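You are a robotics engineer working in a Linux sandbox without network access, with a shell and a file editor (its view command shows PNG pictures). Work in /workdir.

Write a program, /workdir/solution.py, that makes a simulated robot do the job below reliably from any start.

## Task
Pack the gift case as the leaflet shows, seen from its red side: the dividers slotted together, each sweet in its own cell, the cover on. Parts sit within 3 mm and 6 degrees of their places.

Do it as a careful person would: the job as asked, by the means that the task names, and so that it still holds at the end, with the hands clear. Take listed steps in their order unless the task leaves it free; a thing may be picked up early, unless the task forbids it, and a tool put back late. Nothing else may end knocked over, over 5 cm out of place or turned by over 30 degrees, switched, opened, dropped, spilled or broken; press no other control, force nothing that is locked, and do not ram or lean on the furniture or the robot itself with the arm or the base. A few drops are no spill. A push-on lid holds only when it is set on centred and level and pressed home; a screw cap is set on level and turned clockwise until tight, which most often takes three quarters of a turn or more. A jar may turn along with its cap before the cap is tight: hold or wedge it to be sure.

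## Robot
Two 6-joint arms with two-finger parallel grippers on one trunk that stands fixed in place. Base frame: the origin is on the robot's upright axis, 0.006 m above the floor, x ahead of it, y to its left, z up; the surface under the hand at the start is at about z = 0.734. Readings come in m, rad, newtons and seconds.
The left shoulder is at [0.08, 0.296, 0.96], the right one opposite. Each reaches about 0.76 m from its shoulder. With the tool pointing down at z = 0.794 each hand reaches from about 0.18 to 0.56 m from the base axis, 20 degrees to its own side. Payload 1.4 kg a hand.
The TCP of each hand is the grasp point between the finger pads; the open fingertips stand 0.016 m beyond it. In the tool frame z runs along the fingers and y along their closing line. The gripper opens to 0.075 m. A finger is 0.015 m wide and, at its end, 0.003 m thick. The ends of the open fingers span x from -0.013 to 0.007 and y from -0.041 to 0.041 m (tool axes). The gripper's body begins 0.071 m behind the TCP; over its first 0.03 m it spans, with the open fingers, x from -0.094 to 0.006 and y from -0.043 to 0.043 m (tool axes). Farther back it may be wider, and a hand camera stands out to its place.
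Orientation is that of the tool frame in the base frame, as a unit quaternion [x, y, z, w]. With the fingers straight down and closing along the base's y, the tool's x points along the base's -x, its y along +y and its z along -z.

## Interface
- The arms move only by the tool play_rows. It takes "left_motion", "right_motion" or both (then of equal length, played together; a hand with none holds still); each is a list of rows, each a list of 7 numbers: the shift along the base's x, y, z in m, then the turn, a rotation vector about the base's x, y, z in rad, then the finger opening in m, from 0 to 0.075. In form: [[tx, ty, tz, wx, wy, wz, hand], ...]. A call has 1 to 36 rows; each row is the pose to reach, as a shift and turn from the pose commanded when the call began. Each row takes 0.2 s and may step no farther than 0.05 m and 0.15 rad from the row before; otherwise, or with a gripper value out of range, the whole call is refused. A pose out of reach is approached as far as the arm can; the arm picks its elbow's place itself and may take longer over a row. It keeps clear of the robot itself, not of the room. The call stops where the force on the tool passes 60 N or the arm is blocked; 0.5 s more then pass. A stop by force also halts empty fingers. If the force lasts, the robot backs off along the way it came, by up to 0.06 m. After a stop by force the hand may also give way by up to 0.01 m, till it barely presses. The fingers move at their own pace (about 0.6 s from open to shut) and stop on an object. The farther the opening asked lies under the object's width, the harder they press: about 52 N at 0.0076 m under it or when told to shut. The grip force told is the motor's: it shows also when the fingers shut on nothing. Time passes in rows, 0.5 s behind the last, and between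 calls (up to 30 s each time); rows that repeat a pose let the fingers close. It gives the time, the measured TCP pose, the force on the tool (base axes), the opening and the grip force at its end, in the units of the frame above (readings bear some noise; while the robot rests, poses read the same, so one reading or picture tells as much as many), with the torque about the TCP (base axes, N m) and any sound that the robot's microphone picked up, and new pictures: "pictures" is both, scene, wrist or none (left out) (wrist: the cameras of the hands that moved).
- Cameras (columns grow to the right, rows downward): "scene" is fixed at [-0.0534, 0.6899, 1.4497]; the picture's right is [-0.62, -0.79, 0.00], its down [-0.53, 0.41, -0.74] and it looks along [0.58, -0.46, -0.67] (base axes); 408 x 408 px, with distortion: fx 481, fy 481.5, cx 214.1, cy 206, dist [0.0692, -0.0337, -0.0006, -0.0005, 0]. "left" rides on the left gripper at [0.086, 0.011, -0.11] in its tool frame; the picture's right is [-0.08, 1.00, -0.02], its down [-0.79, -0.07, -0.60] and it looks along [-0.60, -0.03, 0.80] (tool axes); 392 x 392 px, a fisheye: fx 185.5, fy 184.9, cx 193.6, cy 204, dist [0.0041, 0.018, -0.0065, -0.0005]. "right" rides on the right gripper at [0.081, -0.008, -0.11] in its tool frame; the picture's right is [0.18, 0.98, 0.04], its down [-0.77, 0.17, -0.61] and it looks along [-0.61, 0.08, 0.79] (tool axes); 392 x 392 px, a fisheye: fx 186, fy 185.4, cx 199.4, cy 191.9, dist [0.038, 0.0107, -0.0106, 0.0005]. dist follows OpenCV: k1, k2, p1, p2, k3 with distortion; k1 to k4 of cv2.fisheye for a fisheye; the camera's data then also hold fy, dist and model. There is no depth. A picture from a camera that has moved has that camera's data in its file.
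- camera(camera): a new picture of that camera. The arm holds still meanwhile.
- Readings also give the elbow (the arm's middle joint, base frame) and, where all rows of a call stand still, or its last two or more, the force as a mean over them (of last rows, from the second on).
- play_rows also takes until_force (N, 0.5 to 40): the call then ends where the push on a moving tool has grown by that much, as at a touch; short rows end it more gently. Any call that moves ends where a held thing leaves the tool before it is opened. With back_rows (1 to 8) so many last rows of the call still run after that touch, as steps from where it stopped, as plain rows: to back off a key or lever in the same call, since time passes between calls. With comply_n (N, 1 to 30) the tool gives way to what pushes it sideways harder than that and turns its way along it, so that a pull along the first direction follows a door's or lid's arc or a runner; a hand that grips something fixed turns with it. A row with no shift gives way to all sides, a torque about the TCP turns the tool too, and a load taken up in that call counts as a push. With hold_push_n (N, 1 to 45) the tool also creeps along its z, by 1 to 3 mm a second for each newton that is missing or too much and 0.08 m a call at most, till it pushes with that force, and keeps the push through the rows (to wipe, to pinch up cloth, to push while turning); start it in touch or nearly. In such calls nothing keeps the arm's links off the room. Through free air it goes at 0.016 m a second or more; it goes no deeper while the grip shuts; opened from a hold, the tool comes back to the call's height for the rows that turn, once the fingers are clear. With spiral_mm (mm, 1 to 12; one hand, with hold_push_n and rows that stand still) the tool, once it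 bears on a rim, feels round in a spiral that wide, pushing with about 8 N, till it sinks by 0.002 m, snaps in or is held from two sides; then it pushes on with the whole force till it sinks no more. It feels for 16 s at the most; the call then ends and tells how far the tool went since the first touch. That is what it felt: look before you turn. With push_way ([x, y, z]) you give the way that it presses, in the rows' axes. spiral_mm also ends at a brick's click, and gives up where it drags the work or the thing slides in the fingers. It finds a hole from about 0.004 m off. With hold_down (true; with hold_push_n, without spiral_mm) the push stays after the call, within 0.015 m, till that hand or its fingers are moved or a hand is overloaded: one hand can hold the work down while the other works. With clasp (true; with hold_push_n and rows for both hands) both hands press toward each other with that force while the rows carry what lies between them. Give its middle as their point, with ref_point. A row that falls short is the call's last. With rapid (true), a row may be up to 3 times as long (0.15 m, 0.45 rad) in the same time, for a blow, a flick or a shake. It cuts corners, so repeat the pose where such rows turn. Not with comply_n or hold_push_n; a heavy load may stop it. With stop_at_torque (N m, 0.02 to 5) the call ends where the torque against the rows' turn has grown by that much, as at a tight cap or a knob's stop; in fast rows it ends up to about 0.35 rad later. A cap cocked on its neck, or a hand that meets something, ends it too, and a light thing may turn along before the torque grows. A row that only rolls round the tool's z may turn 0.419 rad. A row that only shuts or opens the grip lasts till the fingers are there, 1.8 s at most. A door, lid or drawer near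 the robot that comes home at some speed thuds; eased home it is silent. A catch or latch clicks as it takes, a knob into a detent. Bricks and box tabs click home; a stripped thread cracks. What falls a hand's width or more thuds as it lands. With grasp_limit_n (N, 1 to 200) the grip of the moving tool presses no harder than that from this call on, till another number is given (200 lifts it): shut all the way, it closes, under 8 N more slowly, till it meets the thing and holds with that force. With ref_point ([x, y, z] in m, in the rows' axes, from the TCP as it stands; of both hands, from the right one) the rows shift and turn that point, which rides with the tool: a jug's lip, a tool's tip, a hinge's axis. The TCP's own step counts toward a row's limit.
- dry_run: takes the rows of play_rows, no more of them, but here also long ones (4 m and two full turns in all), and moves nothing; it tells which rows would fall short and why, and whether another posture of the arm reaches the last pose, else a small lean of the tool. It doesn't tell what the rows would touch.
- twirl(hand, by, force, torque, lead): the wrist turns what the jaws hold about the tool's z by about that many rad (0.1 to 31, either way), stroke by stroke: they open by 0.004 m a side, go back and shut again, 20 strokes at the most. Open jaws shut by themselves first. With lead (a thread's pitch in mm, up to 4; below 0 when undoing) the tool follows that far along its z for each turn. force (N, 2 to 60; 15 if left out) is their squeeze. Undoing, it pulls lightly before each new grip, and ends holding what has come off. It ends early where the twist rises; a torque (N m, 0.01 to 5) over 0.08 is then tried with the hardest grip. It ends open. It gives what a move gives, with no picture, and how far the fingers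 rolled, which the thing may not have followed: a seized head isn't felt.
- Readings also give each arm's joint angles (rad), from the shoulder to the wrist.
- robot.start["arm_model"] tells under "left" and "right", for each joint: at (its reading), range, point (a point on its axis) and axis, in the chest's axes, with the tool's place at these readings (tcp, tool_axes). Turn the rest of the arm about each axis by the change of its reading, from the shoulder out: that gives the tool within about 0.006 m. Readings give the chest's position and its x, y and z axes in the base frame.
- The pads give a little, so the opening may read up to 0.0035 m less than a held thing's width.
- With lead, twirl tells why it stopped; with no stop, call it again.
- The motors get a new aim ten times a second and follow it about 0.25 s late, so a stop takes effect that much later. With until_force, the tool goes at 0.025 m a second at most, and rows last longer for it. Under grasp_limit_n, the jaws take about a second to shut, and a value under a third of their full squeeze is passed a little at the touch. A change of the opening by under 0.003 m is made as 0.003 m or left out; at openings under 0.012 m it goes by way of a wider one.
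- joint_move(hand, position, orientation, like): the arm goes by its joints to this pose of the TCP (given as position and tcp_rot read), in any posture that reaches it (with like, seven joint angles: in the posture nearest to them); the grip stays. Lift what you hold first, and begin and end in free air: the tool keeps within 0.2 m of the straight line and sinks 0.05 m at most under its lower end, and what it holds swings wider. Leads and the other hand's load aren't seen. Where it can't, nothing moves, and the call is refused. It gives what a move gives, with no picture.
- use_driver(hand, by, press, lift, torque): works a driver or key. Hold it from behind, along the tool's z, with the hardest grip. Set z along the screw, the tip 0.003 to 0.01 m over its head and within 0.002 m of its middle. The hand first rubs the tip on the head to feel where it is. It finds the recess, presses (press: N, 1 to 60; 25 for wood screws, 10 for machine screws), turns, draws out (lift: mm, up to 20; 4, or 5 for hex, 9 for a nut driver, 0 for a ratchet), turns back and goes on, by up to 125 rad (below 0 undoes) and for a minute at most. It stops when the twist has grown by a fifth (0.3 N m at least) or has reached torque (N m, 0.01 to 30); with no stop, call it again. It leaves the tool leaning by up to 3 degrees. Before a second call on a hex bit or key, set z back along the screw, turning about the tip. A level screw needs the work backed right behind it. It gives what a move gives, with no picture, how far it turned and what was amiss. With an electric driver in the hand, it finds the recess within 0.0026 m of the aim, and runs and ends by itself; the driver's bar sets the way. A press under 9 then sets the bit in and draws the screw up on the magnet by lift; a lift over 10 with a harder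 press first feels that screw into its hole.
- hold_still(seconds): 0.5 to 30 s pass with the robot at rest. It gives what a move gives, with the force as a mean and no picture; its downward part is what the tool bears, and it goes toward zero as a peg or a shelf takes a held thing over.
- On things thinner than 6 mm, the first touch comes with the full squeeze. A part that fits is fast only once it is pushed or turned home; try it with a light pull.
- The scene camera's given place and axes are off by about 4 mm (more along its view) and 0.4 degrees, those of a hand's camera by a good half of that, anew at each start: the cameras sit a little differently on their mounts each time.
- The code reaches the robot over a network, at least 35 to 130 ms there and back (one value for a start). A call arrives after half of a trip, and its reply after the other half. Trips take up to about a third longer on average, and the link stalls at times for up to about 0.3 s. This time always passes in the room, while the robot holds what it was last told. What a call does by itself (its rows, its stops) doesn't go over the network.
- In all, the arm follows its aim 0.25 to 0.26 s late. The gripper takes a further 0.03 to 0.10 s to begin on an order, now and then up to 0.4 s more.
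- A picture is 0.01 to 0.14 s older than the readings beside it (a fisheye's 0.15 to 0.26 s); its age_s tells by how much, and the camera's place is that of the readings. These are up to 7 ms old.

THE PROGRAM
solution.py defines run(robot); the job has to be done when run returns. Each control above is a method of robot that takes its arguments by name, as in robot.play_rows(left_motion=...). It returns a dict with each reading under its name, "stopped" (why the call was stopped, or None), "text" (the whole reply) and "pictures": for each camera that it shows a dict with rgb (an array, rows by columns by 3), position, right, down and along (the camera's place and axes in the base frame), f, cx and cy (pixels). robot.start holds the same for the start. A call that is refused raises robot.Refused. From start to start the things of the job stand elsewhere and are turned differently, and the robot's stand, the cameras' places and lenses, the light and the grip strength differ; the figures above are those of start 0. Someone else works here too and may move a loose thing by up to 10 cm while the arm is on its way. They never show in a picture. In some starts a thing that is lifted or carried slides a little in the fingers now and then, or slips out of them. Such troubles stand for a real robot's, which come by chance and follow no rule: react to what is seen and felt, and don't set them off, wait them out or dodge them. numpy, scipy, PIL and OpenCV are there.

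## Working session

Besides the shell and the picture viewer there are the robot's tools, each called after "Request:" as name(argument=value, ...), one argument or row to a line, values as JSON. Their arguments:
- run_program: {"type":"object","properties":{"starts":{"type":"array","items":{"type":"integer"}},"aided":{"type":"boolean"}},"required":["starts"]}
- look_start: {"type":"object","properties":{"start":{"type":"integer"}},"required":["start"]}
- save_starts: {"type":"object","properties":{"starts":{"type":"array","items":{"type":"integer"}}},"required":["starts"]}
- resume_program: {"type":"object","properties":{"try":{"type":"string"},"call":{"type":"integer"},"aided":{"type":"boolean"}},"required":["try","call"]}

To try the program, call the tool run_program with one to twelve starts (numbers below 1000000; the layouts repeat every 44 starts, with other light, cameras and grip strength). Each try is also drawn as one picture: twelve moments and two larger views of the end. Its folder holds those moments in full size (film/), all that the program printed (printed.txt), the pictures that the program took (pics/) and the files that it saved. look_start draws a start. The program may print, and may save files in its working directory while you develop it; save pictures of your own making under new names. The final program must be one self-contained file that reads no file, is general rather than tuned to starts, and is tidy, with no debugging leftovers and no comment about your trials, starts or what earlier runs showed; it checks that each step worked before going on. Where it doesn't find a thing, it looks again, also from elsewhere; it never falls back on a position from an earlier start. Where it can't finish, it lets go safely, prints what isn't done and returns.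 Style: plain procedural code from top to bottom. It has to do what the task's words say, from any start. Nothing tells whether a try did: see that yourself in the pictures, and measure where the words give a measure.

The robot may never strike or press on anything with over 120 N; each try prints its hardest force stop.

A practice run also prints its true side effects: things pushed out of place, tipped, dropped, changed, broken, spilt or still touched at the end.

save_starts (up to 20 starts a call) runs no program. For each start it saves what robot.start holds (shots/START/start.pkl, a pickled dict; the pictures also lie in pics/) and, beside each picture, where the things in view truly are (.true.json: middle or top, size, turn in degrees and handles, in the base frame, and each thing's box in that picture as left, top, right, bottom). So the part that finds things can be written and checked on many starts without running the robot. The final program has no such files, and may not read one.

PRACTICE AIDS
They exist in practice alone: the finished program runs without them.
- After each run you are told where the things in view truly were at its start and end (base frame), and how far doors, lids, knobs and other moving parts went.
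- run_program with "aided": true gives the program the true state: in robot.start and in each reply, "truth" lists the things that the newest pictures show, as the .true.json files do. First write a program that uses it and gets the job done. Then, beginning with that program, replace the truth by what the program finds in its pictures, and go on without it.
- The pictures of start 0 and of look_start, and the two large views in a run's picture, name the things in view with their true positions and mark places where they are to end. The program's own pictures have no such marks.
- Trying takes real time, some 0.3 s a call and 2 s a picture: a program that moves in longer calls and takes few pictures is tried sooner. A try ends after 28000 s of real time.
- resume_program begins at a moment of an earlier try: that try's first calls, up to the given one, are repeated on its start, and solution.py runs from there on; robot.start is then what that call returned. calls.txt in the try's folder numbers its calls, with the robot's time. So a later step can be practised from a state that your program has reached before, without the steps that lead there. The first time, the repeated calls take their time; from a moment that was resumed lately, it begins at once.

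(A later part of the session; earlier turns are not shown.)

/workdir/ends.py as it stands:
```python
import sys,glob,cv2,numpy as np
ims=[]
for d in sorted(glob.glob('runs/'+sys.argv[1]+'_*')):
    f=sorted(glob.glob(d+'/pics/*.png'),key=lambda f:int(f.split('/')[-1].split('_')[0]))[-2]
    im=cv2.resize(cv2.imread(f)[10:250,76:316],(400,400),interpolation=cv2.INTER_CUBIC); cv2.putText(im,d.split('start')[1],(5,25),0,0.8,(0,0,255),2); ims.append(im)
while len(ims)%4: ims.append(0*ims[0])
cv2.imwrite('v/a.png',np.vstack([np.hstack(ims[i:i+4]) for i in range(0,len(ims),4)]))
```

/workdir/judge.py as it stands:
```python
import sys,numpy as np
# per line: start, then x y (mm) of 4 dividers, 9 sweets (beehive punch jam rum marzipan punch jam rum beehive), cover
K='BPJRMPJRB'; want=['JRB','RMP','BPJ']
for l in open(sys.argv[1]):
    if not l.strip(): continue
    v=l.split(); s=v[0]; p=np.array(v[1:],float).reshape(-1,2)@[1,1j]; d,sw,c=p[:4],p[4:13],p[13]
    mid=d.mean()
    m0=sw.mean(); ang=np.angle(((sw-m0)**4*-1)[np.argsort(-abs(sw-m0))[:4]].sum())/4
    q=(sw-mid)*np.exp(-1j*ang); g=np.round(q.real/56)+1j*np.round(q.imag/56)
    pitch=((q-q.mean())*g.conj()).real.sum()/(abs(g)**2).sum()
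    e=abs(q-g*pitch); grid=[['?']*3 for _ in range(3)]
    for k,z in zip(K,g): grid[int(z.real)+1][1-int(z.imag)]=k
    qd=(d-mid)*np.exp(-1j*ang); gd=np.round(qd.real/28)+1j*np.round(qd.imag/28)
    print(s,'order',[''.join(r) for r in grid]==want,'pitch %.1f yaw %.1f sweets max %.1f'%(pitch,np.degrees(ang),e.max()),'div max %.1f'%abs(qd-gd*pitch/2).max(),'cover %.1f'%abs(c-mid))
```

Request:
run_program(
  starts=[244,245,246,247,248,249,250,251,252,253,254,255],
)

```text
start 244: the program ran to its end; ended at 1350 s after 766 calls; force stops 0; side effects: none; picture: runs/065_start244/film.png
truly, at the start (base frame, m): green divider middle [0.27, -0.294, 0.759], turned -102.0 degrees; gold divider middle [0.331, -0.306, 0.759], turned -102.0 degrees; green divider middle [0.3, -0.3, 0.759], turned -102.0 degrees; gold divider middle [0.361, -0.313, 0.759], turned -102.0 degrees; beehive sweet middle [0.52, 0.219, 0.762], turned -84.0 degrees; punch cake middle [0.574, 0.093, 0.76], turned -163.0 degrees; jam biscuit middle [0.456, 0.236, 0.758], turned 60.0 degrees; rum ball middle [0.599, 0.141, 0.761], turned 156.0 degrees; marzipan dome middle [0.49, 0.104, 0.761], turned -57.0 degrees; punch cake middle [0.433, 0.173, 0.76], turned -71.0 degrees; jam biscuit middle [0.579, 0.232, 0.758], turned -35.0 degrees; rum ball middle [0.438, 0.113, 0.761], turned -43.0 degrees; beehive sweet middle [0.521, 0.151, 0.762], turned -148.0 degrees; clear cover middle [0.517, -0.342, 0.767], turned 160.0 degrees; divider rack middle [0.315, -0.303, 0.749], turned -102.0 degrees; gift case middle [0.477, -0.072, 0.756], turned -96.0 degrees
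truly, at the end (base frame, m): green divider middle [0.507, -0.076, 0.758], turned -96.0 degrees; gold divider middle [0.481, -0.044, 0.758], turned 173.0 degrees; green divider middle [0.449, -0.07, 0.758], turned -96.0 degrees; gold divider middle [0.475, -0.102, 0.758], turned 173.0 degrees; beehive sweet middle [0.415, -0.125, 0.763], turned -122.0 degrees; punch cake middle [0.473, -0.131, 0.762], turned 175.0 degrees; jam biscuit middle [0.531, -0.137, 0.759], turned 0.0 degrees; rum ball middle [0.42, -0.066, 0.763], turned 125.0 degrees; marzipan dome middle [0.478, -0.073, 0.762], turned -95.0 degrees; punch cake middle [0.535, -0.079, 0.762], turned -131.0 degrees; jam biscuit middle [0.426, -0.008, 0.759], turned -80.0 degrees; rum ball middle [0.485, -0.015, 0.763], turned -58.0 degrees; beehive sweet middle [0.543, -0.021, 0.763], turned -163.0 degrees; clear cover middle [0.477, -0.072, 0.787], turned 174.0 degrees; divider rack middle [0.315, -0.303, 0.749], turned -102.0 degrees

start 245: the program ran to its end; ended at 1308 s after 690 calls; force stops 0; side effects: none; picture: runs/065_start245/film.png
truly, at the start (base frame, m): green divider middle [0.323, -0.102, 0.759], turned -107.0 degrees; gold divider middle [0.38, -0.119, 0.759], turned -107.0 degrees; green divider middle [0.351, -0.11, 0.759], turned -107.0 degrees; gold divider middle [0.408, -0.127, 0.759], turned -107.0 degrees; beehive sweet middle [0.534, -0.127, 0.762], turned -161.0 degrees; punch cake middle [0.66, -0.31, 0.76], turned 30.0 degrees; jam biscuit middle [0.649, -0.233, 0.758], turned -143.0 degrees; rum ball middle [0.597, -0.166, 0.761], turned 74.0 degrees; marzipan dome middle [0.579, -0.292, 0.761], turned 151.0 degrees; punch cake middle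 [0.545, -0.187, 0.76], turned 146.0 degrees; jam biscuit middle [0.513, -0.256, 0.758], turned -170.0 degrees; rum ball middle [0.667, -0.146, 0.761], turned -139.0 degrees; beehive sweet middle [0.6, -0.219, 0.762], turned -12.0 degrees; clear cover middle [0.44, 0.373, 0.766], turned 7.0 degrees; divider rack middle [0.365, -0.115, 0.749], turned -107.0 degrees; gift case middle [0.458, 0.13, 0.756], turned -83.0 degrees
truly, at the end (base frame, m): green divider middle [0.486, 0.133, 0.758], turned -84.0 degrees; gold divider middle [0.455, 0.158, 0.758], turned 7.0 degrees; green divider middle [0.431, 0.126, 0.758], turned -84.0 degrees; gold divider middle [0.461, 0.102, 0.758], turned 7.0 degrees; beehive sweet middle [0.508, 0.19, 0.763], turned -116.0 degrees; punch cake middle [0.515, 0.136, 0.761], turned 67.0 degrees; jam biscuit middle [0.52, 0.08, 0.759], turned -113.0 degrees; rum ball middle [0.452, 0.184, 0.762], turned 120.0 degrees; marzipan dome middle [0.459, 0.13, 0.762], turned -164.0 degrees; punch cake middle [0.465, 0.074, 0.761], turned -176.0 degrees; jam biscuit middle [0.398, 0.179, 0.759], turned -125.0 degrees; rum ball middle [0.403, 0.124, 0.762], turned -146.0 degrees; beehive sweet middle [0.41, 0.069, 0.763], turned 33.0 degrees; clear cover middle [0.458, 0.13, 0.785], turned 6.0 degrees; divider rack middle [0.364, -0.114, 0.749], turned -106.0 degrees

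start 246: the program ran to its end; ended at 1390 s after 764 calls; force stops 0; side effects: none; picture: runs/065_start246/film.png
truly, at the start (base frame, m): green divider middle [0.38, -0.344, 0.752], turned -93.0 degrees; gold divider middle [0.437, -0.347, 0.752], turned -93.0 degrees; green divider middle [0.408, -0.346, 0.752], turned -93.0 degrees; gold divider middle [0.465, -0.348, 0.752], turned -93.0 degrees; beehive sweet middle [0.478, 0.197, 0.755], turned -129.0 degrees; punch cake middle [0.478, 0.116, 0.754], turned -6.0 degrees; jam biscuit middle [0.469, 0.301, 0.752], turned 127.0 degrees; rum ball middle [0.529, 0.274, 0.755], turned -45.0 degrees; marzipan dome middle [0.525, 0.187, 0.754], turned 24.0 degrees; punch cake middle [0.425, 0.275, 0.754], turned 144.0 degrees; jam biscuit middle [0.388, 0.237, 0.752], turned 123.0 degrees; rum ball middle [0.412, 0.167, 0.755], turned 6.0 degrees; beehive sweet middle [0.568, 0.209, 0.755], turned 8.0 degrees; clear cover middle [0.601, -0.365, 0.759], turned -88.0 degrees; gift case middle [0.489, -0.085, 0.75], turned -92.0 degrees; divider rack middle [0.422, -0.346, 0.742], turned -93.0 degrees
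truly, at the end (base frame, m): green divider middle [0.516, -0.086, 0.751], turned -92.0 degrees; gold divider middle [0.49, -0.059, 0.751], turned 178.0 degrees; green divider middle [0.463, -0.084, 0.751], turned -92.0 degrees; gold divider middle [0.488, -0.112, 0.751], turned 177.0 degrees; beehive sweet middle [0.545, -0.034, 0.756], turned -166.0 degrees; punch cake middle [0.542, -0.087, 0.754], turned -6.0 degrees; jam biscuit middle [0.439, -0.03, 0.752], turned 75.0 degrees; rum ball middle [0.437, -0.083, 0.755], turned -91.0 degrees; marzipan dome middle [0.489, -0.085, 0.755], turned -13.0 degrees; punch cake middle [0.487, -0.138, 0.754], turned 99.0 degrees; jam biscuit middle [0.541, -0.14, 0.752], turned 72.0 degrees; rum ball middle [0.492, -0.033, 0.755], turned -9.0 degrees; beehive sweet middle [0.436, -0.135, 0.756], turned -30.0 degrees; clear cover middle [0.489, -0.086, 0.777], turned -92.0 degrees; divider rack middle [0.422, -0.346, 0.742], turned -93.0 degrees; sweets tray middle [0.477, 0.22, 0.741], turned -134.0 degrees

start 247: the program ran to its end; ended at 1081 s after 677 calls; force stops 0; side effects: none; picture: runs/065_start247/film.png
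truly, at the start (base frame, m): green divider middle [0.358, -0.172, 0.75], turned -83.0 degrees; gold divider middle [0.415, -0.165, 0.75], turned -83.0 degrees; green divider middle [0.386, -0.168, 0.75], turned -83.0 degrees; gold divider middle [0.443, -0.161, 0.75], turned -83.0 degrees; beehive sweet middle [0.509, 0.457, 0.753], turned 16.0 degrees; punch cake middle [0.545, 0.297, 0.751], turned -2.0 degrees; jam biscuit middle [0.582, 0.396, 0.75], turned 27.0 degrees; rum ball middle [0.565, 0.44, 0.752], turned -105.0 degrees; marzipan dome middle [0.591, 0.343, 0.752], turned 7.0 degrees; punch cake middle [0.476, 0.355, 0.751], turned -133.0 degrees; jam biscuit middle [0.486, 0.291, 0.75], turned -108.0 degrees; rum ball middle [0.442, 0.444, 0.752], turned 25.0 degrees; beehive sweet middle [0.523, 0.397, 0.753], turned 20.0 degrees; clear cover middle [0.57, -0.22, 0.757], turned -84.0 degrees; divider rack middle [0.401, -0.167, 0.74], turned -83.0 degrees; gift case middle [0.522, 0.076, 0.748], turned -92.0 degrees
truly, at the end (base frame, m): green divider middle [0.548, 0.076, 0.749], turned -92.0 degrees; gold divider middle [0.522, 0.104, 0.749], turned -2.0 degrees; green divider middle [0.495, 0.078, 0.749], turned -92.0 degrees; gold divider middle [0.52, 0.051, 0.749], turned -2.0 degrees; beehive sweet middle [0.576, 0.128, 0.754], turned -54.0 degrees; punch cake middle [0.519, 0.025, 0.752], turned -47.0 degrees; jam biscuit middle [0.471, 0.131, 0.75], turned -33.0 degrees; rum ball middle [0.469, 0.079, 0.753], turned -135.0 degrees; marzipan dome middle [0.52, 0.077, 0.753], turned -46.0 degrees; punch cake middle [0.575, 0.076, 0.752], turned 175.0 degrees; jam biscuit middle [0.573, 0.021, 0.75], turned -153.0 degrees; rum ball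 middle [0.523, 0.129, 0.753], turned -42.0 degrees; beehive sweet middle [0.467, 0.027, 0.754], turned -39.0 degrees; clear cover middle [0.521, 0.077, 0.775], turned -92.0 degrees; sweets tray middle [0.526, 0.376, 0.739], turned -78.0 degrees; divider rack middle [0.399, -0.167, 0.74], turned -82.0 degrees

start 248: the program ran to its end; ended at 1188 s after 730 calls; force stops 0; side effects: none; picture: runs/065_start248/film.png
truly, at the start (base frame, m): green divider middle [0.358, -0.179, 0.765], turned -115.0 degrees; gold divider middle [0.412, -0.205, 0.765], turned -115.0 degrees; green divider middle [0.385, -0.192, 0.765], turned -115.0 degrees; gold divider middle [0.438, -0.218, 0.765], turned -115.0 degrees; beehive sweet middle [0.382, 0.405, 0.768], turned -178.0 degrees; punch cake middle [0.418, 0.351, 0.766], turned -105.0 degrees; jam biscuit middle [0.342, 0.301, 0.764], turned -117.0 degrees; rum ball middle [0.498, 0.36, 0.767], turned -59.0 degrees; marzipan dome middle [0.439, 0.423, 0.767], turned 46.0 degrees; punch cake middle [0.34, 0.357, 0.766], turned -155.0 degrees; jam biscuit middle [0.372, 0.223, 0.764], turned 122.0 degrees; rum ball middle [0.427, 0.277, 0.767], turned 109.0 degrees; beehive sweet middle [0.505, 0.283, 0.768], turned 178.0 degrees; clear cover middle [0.604, -0.185, 0.772], turned -87.0 degrees; sweets tray middle [0.421, 0.326, 0.753], turned -67.0 degrees; gift case middle [0.47, 0.027, 0.762], turned -86.0 degrees
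truly, at the end (base frame, m): green divider middle [0.499, 0.03, 0.764], turned -86.0 degrees; gold divider middle [0.469, 0.056, 0.764], turned -177.0 degrees; green divider middle [0.443, 0.027, 0.764], turned -86.0 degrees; gold divider middle [0.473, 0.001, 0.764], turned -177.0 degrees; beehive sweet middle [0.522, 0.087, 0.769], turned 123.0 degrees; punch cake middle [0.475, -0.028, 0.767], turned -157.0 degrees; jam biscuit middle [0.412, 0.081, 0.765], turned -162.0 degrees; rum ball middle [0.417, 0.024, 0.768], turned -112.0 degrees; marzipan dome middle [0.47, 0.029, 0.768], turned -15.0 degrees; punch cake middle [0.527, 0.032, 0.767], turned 153.0 degrees; jam biscuit middle [0.531, -0.022, 0.765], turned 100.0 degrees; rum ball middle [0.468, 0.084, 0.768], turned 72.0 degrees; beehive sweet middle [0.42, -0.03, 0.769], turned 140.0 degrees; clear cover middle [0.471, 0.029, 0.791], turned -86.0 degrees; sweets tray middle [0.421, 0.326, 0.753], turned -67.0 degrees; divider rack middle [0.396, -0.198, 0.755], turned -116.0 degrees

start 249: the program ran to its end; ended at 1242 s after 734 calls; force stops 0; side effects: none; picture: runs/065_start249/film.png
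truly, at the start (base frame, m): green divider middle [0.348, -0.176, 0.757], turned -75.0 degrees; gold divider middle [0.404, -0.161, 0.756], turned -75.0 degrees; green divider middle [0.376, -0.169, 0.757], turned -75.0 degrees; gold divider middle [0.432, -0.154, 0.756], turned -75.0 degrees; beehive sweet middle [0.359, 0.437, 0.759], turned -149.0 degrees; punch cake middle [0.432, 0.364, 0.758], turned 94.0 degrees; jam biscuit middle [0.32, 0.466, 0.756], turned -98.0 degrees; rum ball middle [0.434, 0.305, 0.759], turned -29.0 degrees; marzipan dome middle [0.351, 0.292, 0.759], turned 88.0 degrees; punch cake middle [0.472, 0.418, 0.758], turned 147.0 degrees; jam biscuit middle [0.292, 0.328, 0.756], turned 10.0 degrees; rum ball middle [0.294, 0.389, 0.759], turned -137.0 degrees; beehive sweet middle [0.383, 0.354, 0.759], turned 62.0 degrees; clear cover middle [0.594, -0.114, 0.764], turned -84.0 degrees; divider rack middle [0.39, -0.165, 0.747], turned -75.0 degrees; gift case middle [0.478, 0.112, 0.754], turned -88.0 degrees
truly, at the end (base frame, m): green divider middle [0.505, 0.113, 0.756], turned -88.0 degrees; gold divider middle [0.477, 0.139, 0.755], turned 1.0 degrees; green divider middle [0.451, 0.111, 0.756], turned -88.0 degrees; gold divider middle [0.478, 0.085, 0.755], turned 1.0 degrees; beehive sweet middle [0.426, 0.057, 0.76], turned 143.0 degrees; punch cake middle [0.533, 0.113, 0.759], turned 41.0 degrees; jam biscuit middle [0.534, 0.059, 0.757], turned -179.0 degrees; rum ball middle [0.476, 0.165, 0.76], turned -75.0 degrees; marzipan dome middle [0.479, 0.111, 0.759], turned 51.0 degrees; punch cake middle [0.479, 0.059, 0.759], turned 88.0 degrees; jam biscuit middle [0.422, 0.165, 0.757], turned 9.0 degrees; rum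 ball middle [0.423, 0.111, 0.76], turned -152.0 degrees; beehive sweet middle [0.53, 0.167, 0.76], turned 8.0 degrees; clear cover middle [0.477, 0.111, 0.782], turned -89.0 degrees; sweets tray middle [0.377, 0.376, 0.745], turned -97.0 degrees; divider rack middle [0.389, -0.165, 0.747], turned -75.0 degrees

start 250: the program ran to its end; ended at 1464 s after 867 calls; force stops 0; side effects: none; picture: runs/065_start250/film.png
truly, at the start (base frame, m): green divider middle [0.367, -0.374, 0.757], turned -112.0 degrees; gold divider middle [0.421, -0.396, 0.757], turned -112.0 degrees; green divider middle [0.394, -0.385, 0.757], turned -112.0 degrees; gold divider middle [0.449, -0.407, 0.757], turned -112.0 degrees; beehive sweet middle [0.492, 0.08, 0.76], turned -37.0 degrees; punch cake middle [0.564, 0.097, 0.759], turned -27.0 degrees; jam biscuit middle [0.433, 0.225, 0.757], turned 32.0 degrees; rum ball middle [0.571, 0.143, 0.76], turned -20.0 degrees; marzipan dome middle [0.519, 0.217, 0.759], turned -36.0 degrees; punch cake middle [0.409, 0.152, 0.759], turned 132.0 degrees; jam biscuit middle [0.398, 0.082, 0.757], turned 135.0 degrees; rum ball middle [0.572, 0.205, 0.76], turned -38.0 degrees; beehive sweet middle [0.471, 0.151, 0.76], turned -53.0 degrees; clear cover middle [0.622, -0.514, 0.765], turned -4.0 degrees; divider rack middle [0.408, -0.391, 0.747], turned -112.0 degrees; gift case middle [0.545, -0.133, 0.755], turned -95.0 degrees
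truly, at the end (base frame, m): green divider middle [0.574, -0.135, 0.756], turned 85.0 degrees; gold divider middle [0.55, -0.105, 0.756], turned 174.0 degrees; green divider middle [0.519, -0.13, 0.756], turned -95.0 degrees; gold divider middle [0.544, -0.16, 0.756], turned 174.0 degrees; beehive sweet middle [0.607, -0.082, 0.761], turned -43.0 degrees; punch cake middle [0.542, -0.187, 0.76], turned -73.0 degrees; jam biscuit middle [0.497, -0.073, 0.758], turned 2.0 degrees; rum ball middle [0.493, -0.128, 0.761], turned -42.0 degrees; marzipan dome middle [0.547, -0.132, 0.76], turned -59.0 degrees; punch cake middle [0.601, -0.138, 0.76], turned 109.0 degrees; jam biscuit middle [0.596, -0.191, 0.758], turned 128.0 degrees; rum ball middle [0.552, -0.078, 0.761], turned -61.0 degrees; beehive sweet middle [0.487, -0.182, 0.761], turned -105.0 degrees; clear cover middle [0.546, -0.133, 0.783], turned -5.0 degrees; divider rack middle [0.406, -0.39, 0.747], turned -112.0 degrees

start 251: the program ran to its end; ended at 1280 s after 740 calls; force stops 0; side effects: none; picture: runs/065_start251/film.png
truly, at the start (base frame, m): green divider middle [0.391, -0.299, 0.757], turned -70.0 degrees; gold divider middle [0.449, -0.278, 0.757], turned -70.0 degrees; green divider middle [0.42, -0.289, 0.757], turned -70.0 degrees; gold divider middle [0.478, -0.267, 0.757], turned -70.0 degrees; beehive sweet middle [0.394, 0.301, 0.76], turned 51.0 degrees; punch cake middle [0.303, 0.271, 0.758], turned 116.0 degrees; jam biscuit middle [0.308, 0.344, 0.756], turned -72.0 degrees; rum ball middle [0.268, 0.204, 0.759], turned 142.0 degrees; marzipan dome middle [0.41, 0.139, 0.759], turned -91.0 degrees; punch cake middle [0.331, 0.161,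 0.758], turned -175.0 degrees; jam biscuit middle [0.438, 0.199, 0.756], turned -43.0 degrees; rum ball middle [0.442, 0.259, 0.759], turned 120.0 degrees; beehive sweet middle [0.366, 0.248, 0.76], turned 112.0 degrees; clear cover middle [0.64, -0.245, 0.765], turned -76.0 degrees; sweets tray middle [0.359, 0.235, 0.744], turned -110.0 degrees; gift case middle [0.484, -0.015, 0.754], turned -85.0 degrees
truly, at the end (base frame, m): green divider middle [0.514, -0.014, 0.756], turned 95.0 degrees; gold divider middle [0.483, 0.013, 0.756], turned -175.0 degrees; green divider middle [0.456, -0.018, 0.756], turned 95.0 degrees; gold divider middle [0.488, -0.045, 0.756], turned -176.0 degrees; beehive sweet middle [0.539, 0.047, 0.761], turned 21.0 degrees; punch cake middle [0.491, -0.073, 0.759], turned 146.0 degrees; jam biscuit middle [0.421, 0.036, 0.757], turned -70.0 degrees; rum ball middle [0.48, 0.041, 0.76], turned 97.0 degrees; marzipan dome middle [0.485, -0.016, 0.76], turned -97.0 degrees; punch cake middle [0.544, -0.011, 0.759], turned 163.0 degrees; jam biscuit middle [0.548, -0.069, 0.757], turned -96.0 degrees; rum ball middle [0.428, -0.021, 0.76], turned 91.0 degrees; beehive sweet middle [0.433, -0.079, 0.761], turned 82.0 degrees; clear cover middle [0.485, -0.016, 0.784], turned -84.0 degrees; sweets tray middle [0.359, 0.235, 0.744], turned -110.0 degrees; divider rack middle [0.435, -0.283, 0.746], turned -69.0 degrees

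start 252: the program ran to its end; ended at 1077 s after 612 calls; force stops 0; side effects: none; picture: runs/065_start252/film.png
truly, at the start (base frame, m): green divider middle [0.407, -0.278, 0.749], turned -85.0 degrees; gold divider middle [0.465, -0.273, 0.748], turned -85.0 degrees; green divider middle [0.436, -0.275, 0.749], turned -85.0 degrees; gold divider middle [0.495, -0.27, 0.748], turned -85.0 degrees; beehive sweet middle [0.452, 0.364, 0.751], turned 108.0 degrees; punch cake middle [0.329, 0.248, 0.75], turned -30.0 degrees; jam biscuit middle [0.338, 0.369, 0.748], turned 75.0 degrees; rum ball middle [0.469, 0.293, 0.751], turned -91.0 degrees; marzipan dome middle [0.393, 0.244, 0.75], turned 96.0 degrees; punch cake middle [0.448, 0.229, 0.75], turned -141.0 degrees; jam biscuit middle [0.31, 0.332, 0.748], turned -162.0 degrees; rum ball middle [0.386, 0.37, 0.751], turned -86.0 degrees; beehive sweet middle [0.396, 0.302, 0.751], turned 168.0 degrees; clear cover middle [0.624, -0.223, 0.756], turned -86.0 degrees; sweets tray middle [0.386, 0.311, 0.737], turned -96.0 degrees; divider rack middle [0.451, -0.274, 0.739], turned -85.0 degrees
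truly, at the end (base frame, m): green divider middle [0.507, 0.015, 0.748], turned -88.0 degrees; gold divider middle [0.479, 0.04, 0.747], turned -177.0 degrees; green divider middle [0.453, 0.011, 0.748], turned -87.0 degrees; gold divider middle [0.481, -0.014, 0.748], turned -176.0 degrees; beehive sweet middle [0.533, 0.07, 0.752], turned 56.0 degrees; punch cake middle [0.483, -0.042, 0.751], turned -53.0 degrees; jam biscuit middle [0.538, -0.038, 0.749], turned 1.0 degrees; rum ball middle [0.477, 0.068, 0.752], turned -127.0 degrees; marzipan dome middle [0.481, 0.013, 0.751], turned 66.0 degrees; punch cake middle [0.535, 0.016, 0.751], turned 175.0 degrees; jam biscuit middle [0.424, 0.064, 0.749], turned 131.0 degrees; rum ball middle [0.425, 0.01, 0.752], turned -138.0 degrees; beehive sweet middle [0.429, -0.043, 0.752], turned 131.0 degrees; clear cover middle [0.48, 0.012, 0.774], turned -87.0 degrees; sweets tray middle [0.386, 0.311, 0.737], turned -96.0 degrees; divider rack middle [0.451, -0.274, 0.739], turned -85.0 degrees

start 253: the program ran to its end; ended at 1430 s after 868 calls; force stops 0; side effects: none; picture: runs/065_start253/film.png
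truly, at the start (base frame, m): green divider middle [0.426, -0.168, 0.749], turned -66.0 degrees; gold divider middle [0.483, -0.143, 0.749], turned -66.0 degrees; green divider middle [0.454, -0.155, 0.749], turned -66.0 degrees; gold divider middle [0.511, -0.13, 0.749], turned -66.0 degrees; beehive sweet middle [0.456, 0.45, 0.752], turned -176.0 degrees; punch cake middle [0.584, 0.311, 0.75], turned 46.0 degrees; jam biscuit middle [0.586, 0.39, 0.748], turned 175.0 degrees; rum ball middle [0.513, 0.46, 0.751], turned -159.0 degrees; marzipan dome middle [0.536, 0.327, 0.751], turned -177.0 degrees; punch cake middle [0.447, 0.397, 0.75], turned -107.0 degrees; jam biscuit middle [0.563, 0.467, 0.748], turned -51.0 degrees; rum ball middle [0.481, 0.307, 0.751], turned 136.0 degrees; beehive sweet middle [0.538, 0.38, 0.752], turned 115.0 degrees; clear cover middle [0.71, -0.175, 0.757], turned -178.0 degrees; divider rack middle [0.468, -0.149, 0.739], turned -66.0 degrees; gift case middle [0.545, 0.11, 0.747], turned -87.0 degrees
truly, at the end (base frame, m): green divider middle [0.575, 0.111, 0.748], turned -87.0 degrees; gold divider middle [0.544, 0.139, 0.748], turned 4.0 degrees; green divider middle [0.517, 0.108, 0.748], turned -87.0 degrees; gold divider middle [0.547, 0.08, 0.748], turned 4.0 degrees; beehive sweet middle [0.6, 0.17, 0.753], turned 154.0 degrees; punch cake middle [0.604, 0.112, 0.752], turned 16.0 degrees; jam biscuit middle [0.486, 0.164, 0.75], turned 168.0 degrees; rum ball middle [0.487, 0.106, 0.753], turned -174.0 degrees; marzipan dome middle [0.545, 0.11, 0.752], turned 138.0 degrees; punch cake middle [0.549, 0.053, 0.752], turned -151.0 degrees; jam biscuit middle [0.607, 0.056, 0.75], turned -66.0 degrees; rum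 ball middle [0.543, 0.168, 0.753], turned 136.0 degrees; beehive sweet middle [0.491, 0.048, 0.753], turned 108.0 degrees; clear cover middle [0.546, 0.109, 0.777], turned -177.0 degrees; sweets tray middle [0.521, 0.392, 0.736], turned -83.0 degrees

start 254: the program ran to its end; ended at 1666 s after 878 calls; force stops 0; side effects: none; picture: runs/065_start254/film.png
truly, at the start (base frame, m): green divider middle [0.374, -0.379, 0.755], turned -76.0 degrees; gold divider middle [0.436, -0.364, 0.755], turned -76.0 degrees; green divider middle [0.405, -0.371, 0.755], turned -76.0 degrees; gold divider middle [0.466, -0.356, 0.755], turned -76.0 degrees; beehive sweet middle [0.578, 0.238, 0.758], turned -119.0 degrees; punch cake middle [0.588, 0.134, 0.757], turned 138.0 degrees; jam biscuit middle [0.509, 0.23, 0.755], turned 29.0 degrees; rum ball middle [0.639, 0.155, 0.758], turned -43.0 degrees; marzipan dome middle [0.663, 0.111, 0.757], turned 77.0 degrees; punch cake middle [0.487, 0.159, 0.757], turned 103.0 degrees; jam biscuit middle [0.525, 0.084, 0.755], turned 50.0 degrees; rum ball middle [0.637, 0.269, 0.758], turned 26.0 degrees; beehive sweet middle [0.552, 0.187, 0.758], turned -85.0 degrees; clear cover middle [0.63, -0.348, 0.763], turned -90.0 degrees; gift case middle [0.549, -0.113, 0.753], turned -93.0 degrees; divider rack middle [0.42, -0.367, 0.745], turned -76.0 degrees
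truly, at the end (base frame, m): green divider middle [0.578, -0.115, 0.754], turned 88.0 degrees; gold divider middle [0.55, -0.084, 0.754], turned -2.0 degrees; green divider middle [0.519, -0.113, 0.754], turned 88.0 degrees; gold divider middle [0.547, -0.144, 0.754], turned -2.0 degrees; beehive sweet middle [0.609, -0.057, 0.759], turned -149.0 degrees; punch cake middle [0.547, -0.174, 0.758], turned 94.0 degrees; jam biscuit middle [0.491, -0.053, 0.756], turned 2.0 degrees; rum ball middle [0.489, -0.112, 0.759], turned -73.0 degrees; marzipan dome middle [0.548, -0.114, 0.758], turned 69.0 degrees; punch cake middle [0.608, -0.117, 0.758], turned 58.0 degrees; jam biscuit middle [0.606, -0.175, 0.756], turned 6.0 degrees; rum ball middle [0.551, -0.056, 0.759], turned 27.0 degrees; beehive sweet middle [0.487, -0.17, 0.759], turned -122.0 degrees; clear cover middle [0.549, -0.115, 0.783], turned -92.0 degrees; divider rack middle [0.421, -0.367, 0.745], turned -77.0 degrees

start 255: the program ran to its end; ended at 1134 s after 659 calls; force stops 0; side effects: none; picture: runs/065_start255/film.png
truly, at the start (base frame, m): green divider middle [0.394, -0.096, 0.764], turned -83.0 degrees; gold divider middle [0.449, -0.089, 0.764], turned -83.0 degrees; green divider middle [0.421, -0.092, 0.764], turned -83.0 degrees; gold divider middle [0.477, -0.085, 0.764], turned -83.0 degrees; beehive sweet middle [0.445, 0.331, 0.767], turned -150.0 degrees; punch cake middle [0.345, 0.472, 0.765], turned -115.0 degrees; jam biscuit middle [0.409, 0.383, 0.763], turned -106.0 degrees; rum ball middle [0.303, 0.428, 0.766], turned -68.0 degrees; marzipan dome middle [0.292, 0.353, 0.766], turned 172.0 degrees; punch cake middle [0.414, 0.438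, 0.765], turned 73.0 degrees; jam biscuit middle [0.283, 0.281, 0.763], turned -106.0 degrees; rum ball middle [0.349, 0.395, 0.766], turned 46.0 degrees; beehive sweet middle [0.354, 0.3, 0.767], turned -29.0 degrees; clear cover middle [0.619, -0.083, 0.771], turned -180.0 degrees; sweets tray middle [0.36, 0.383, 0.753], turned -84.0 degrees; gift case middle [0.501, 0.147, 0.762], turned -84.0 degrees
truly, at the end (base frame, m): green divider middle [0.528, 0.15, 0.763], turned -84.0 degrees; gold divider middle [0.498, 0.173, 0.763], turned 7.0 degrees; green divider middle [0.476, 0.144, 0.763], turned -84.0 degrees; gold divider middle [0.504, 0.121, 0.763], turned 7.0 degrees; beehive sweet middle [0.456, 0.089, 0.768], turned 173.0 degrees; punch cake middle [0.553, 0.153, 0.766], turned 177.0 degrees; jam biscuit middle [0.56, 0.101, 0.764], turned -158.0 degrees; rum ball middle [0.45, 0.142, 0.767], turned -149.0 degrees; marzipan dome middle [0.501, 0.147, 0.767], turned 74.0 degrees; punch cake middle [0.507, 0.096, 0.766], turned 13.0 degrees; jam biscuit middle [0.444, 0.193, 0.764], turned -77.0 degrees; rum ball middle [0.496, 0.198, 0.767], turned -6.0 degrees; beehive sweet middle [0.549, 0.205, 0.768], turned -66.0 degrees; clear cover middle [0.502, 0.147, 0.789], turned -173.0 degrees; sweets tray middle [0.36, 0.383, 0.753], turned -84.0 degrees
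```

```bash
cd /workdir && cat > r065.txt <<'EOF'
244 507 -76 481 -44 449 -70 475 -102 415 -125 473 -131 531 -137 420 -66 478 -73 535 -79 426 -8 485 -15 543 -21 477 -72
245 486 133 455 158 431 126 461 102 508 190 515 136 520 80 452 184 459 130 465 74 398 179 403 124 410 69 458 130
246 516 -86 490 -59 463 -84 488 -112 545 -34 542 -87 439 -30 437 -83 489 -85 487 -138 541 -140 492 -33 436 -135 489 -86
247 548 76 522 104 495 78 520 51 576 128 519 25 471 131 469 79 520 77 575 76 573 21 523 129 467 27 521 77
248 499 30 469 56 443 27 473 1 522 87 475 -28 412 81 417 24 470 29 527 32 531 -22 468 84 420 -30 471 29
249 505 113 477 139 451 111 478 85 426 57 533 113 534 59 476 165 479 111 479 59 422 165 423 111 530 167 477 111
250 574 -135 550 -105 519 -130 544 -160 607 -82 542 -187 497 -73 493 -128 547 -132 601 -138 596 -191 552 -78 487 -182 546 -133
251 514 -14 483 13 456 -18 488 -45 539 47 491 -73 421 36 480 41 485 -16 544 -11 548 -69 428 -21 433 -79 485 -16
252 507 15 479 40 453 11 481 -14 533 70 483 -42 538 -38 477 68 481 13 535 16 424 64 425 10 429 -43 480 12
253 575 111 544 139 517 108 547 80 600 170 604 112 486 164 487 106 545 110 549 53 607 56 543 168 491 48 546 109
254 578 -115 550 -84 519 -113 547 -144 609 -57 547 -174 491 -53 489 -112 548 -114 608 -117 606 -175 551 -56 487 -170 549 -115
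255 528 150 498 173 476 144 504 121 456 89 553 153 560 101 450 142 501 147 507 96 444 193 496 198 549 205 502 147
EOF
python3 judge.py r065.txt; cat runs/065_*/printed.txt; python3 ends.py 065
```

```text
244 order True pitch 58.4 yaw -5.9 sweets max 1.1 div max 0.0 cover 1.4
245 order True pitch 55.5 yaw 6.0 sweets max 1.6 div max 0.9 cover 0.4
246 order True pitch 52.7 yaw -2.2 sweets max 1.7 div max 0.5 cover 0.8
247 order True pitch 52.7 yaw -2.2 sweets max 1.9 div max 0.5 cover 0.4
248 order True pitch 55.4 yaw 4.0 sweets max 1.4 div max 0.6 cover 0.5
249 order True pitch 54.0 yaw 1.6 sweets max 1.6 div max 0.5 cover 1.2
250 order True pitch 54.7 yaw -5.1 sweets max 1.2 div max 0.9 cover 0.9
251 order True pitch 58.1 yaw 5.2 sweets max 1.3 div max 0.7 cover 0.2
252 order True pitch 54.5 yaw 2.8 sweets max 1.3 div max 0.7 cover 1.0
253 order True pitch 57.8 yaw 3.2 sweets max 1.2 div max 0.8 cover 0.6
254 order True pitch 59.1 yaw -1.9 sweets max 1.2 div max 0.7 cover 1.1
255 order True pitch 52.2 yaw 6.4 sweets max 1.6 div max 0.6 cover 0.5
```

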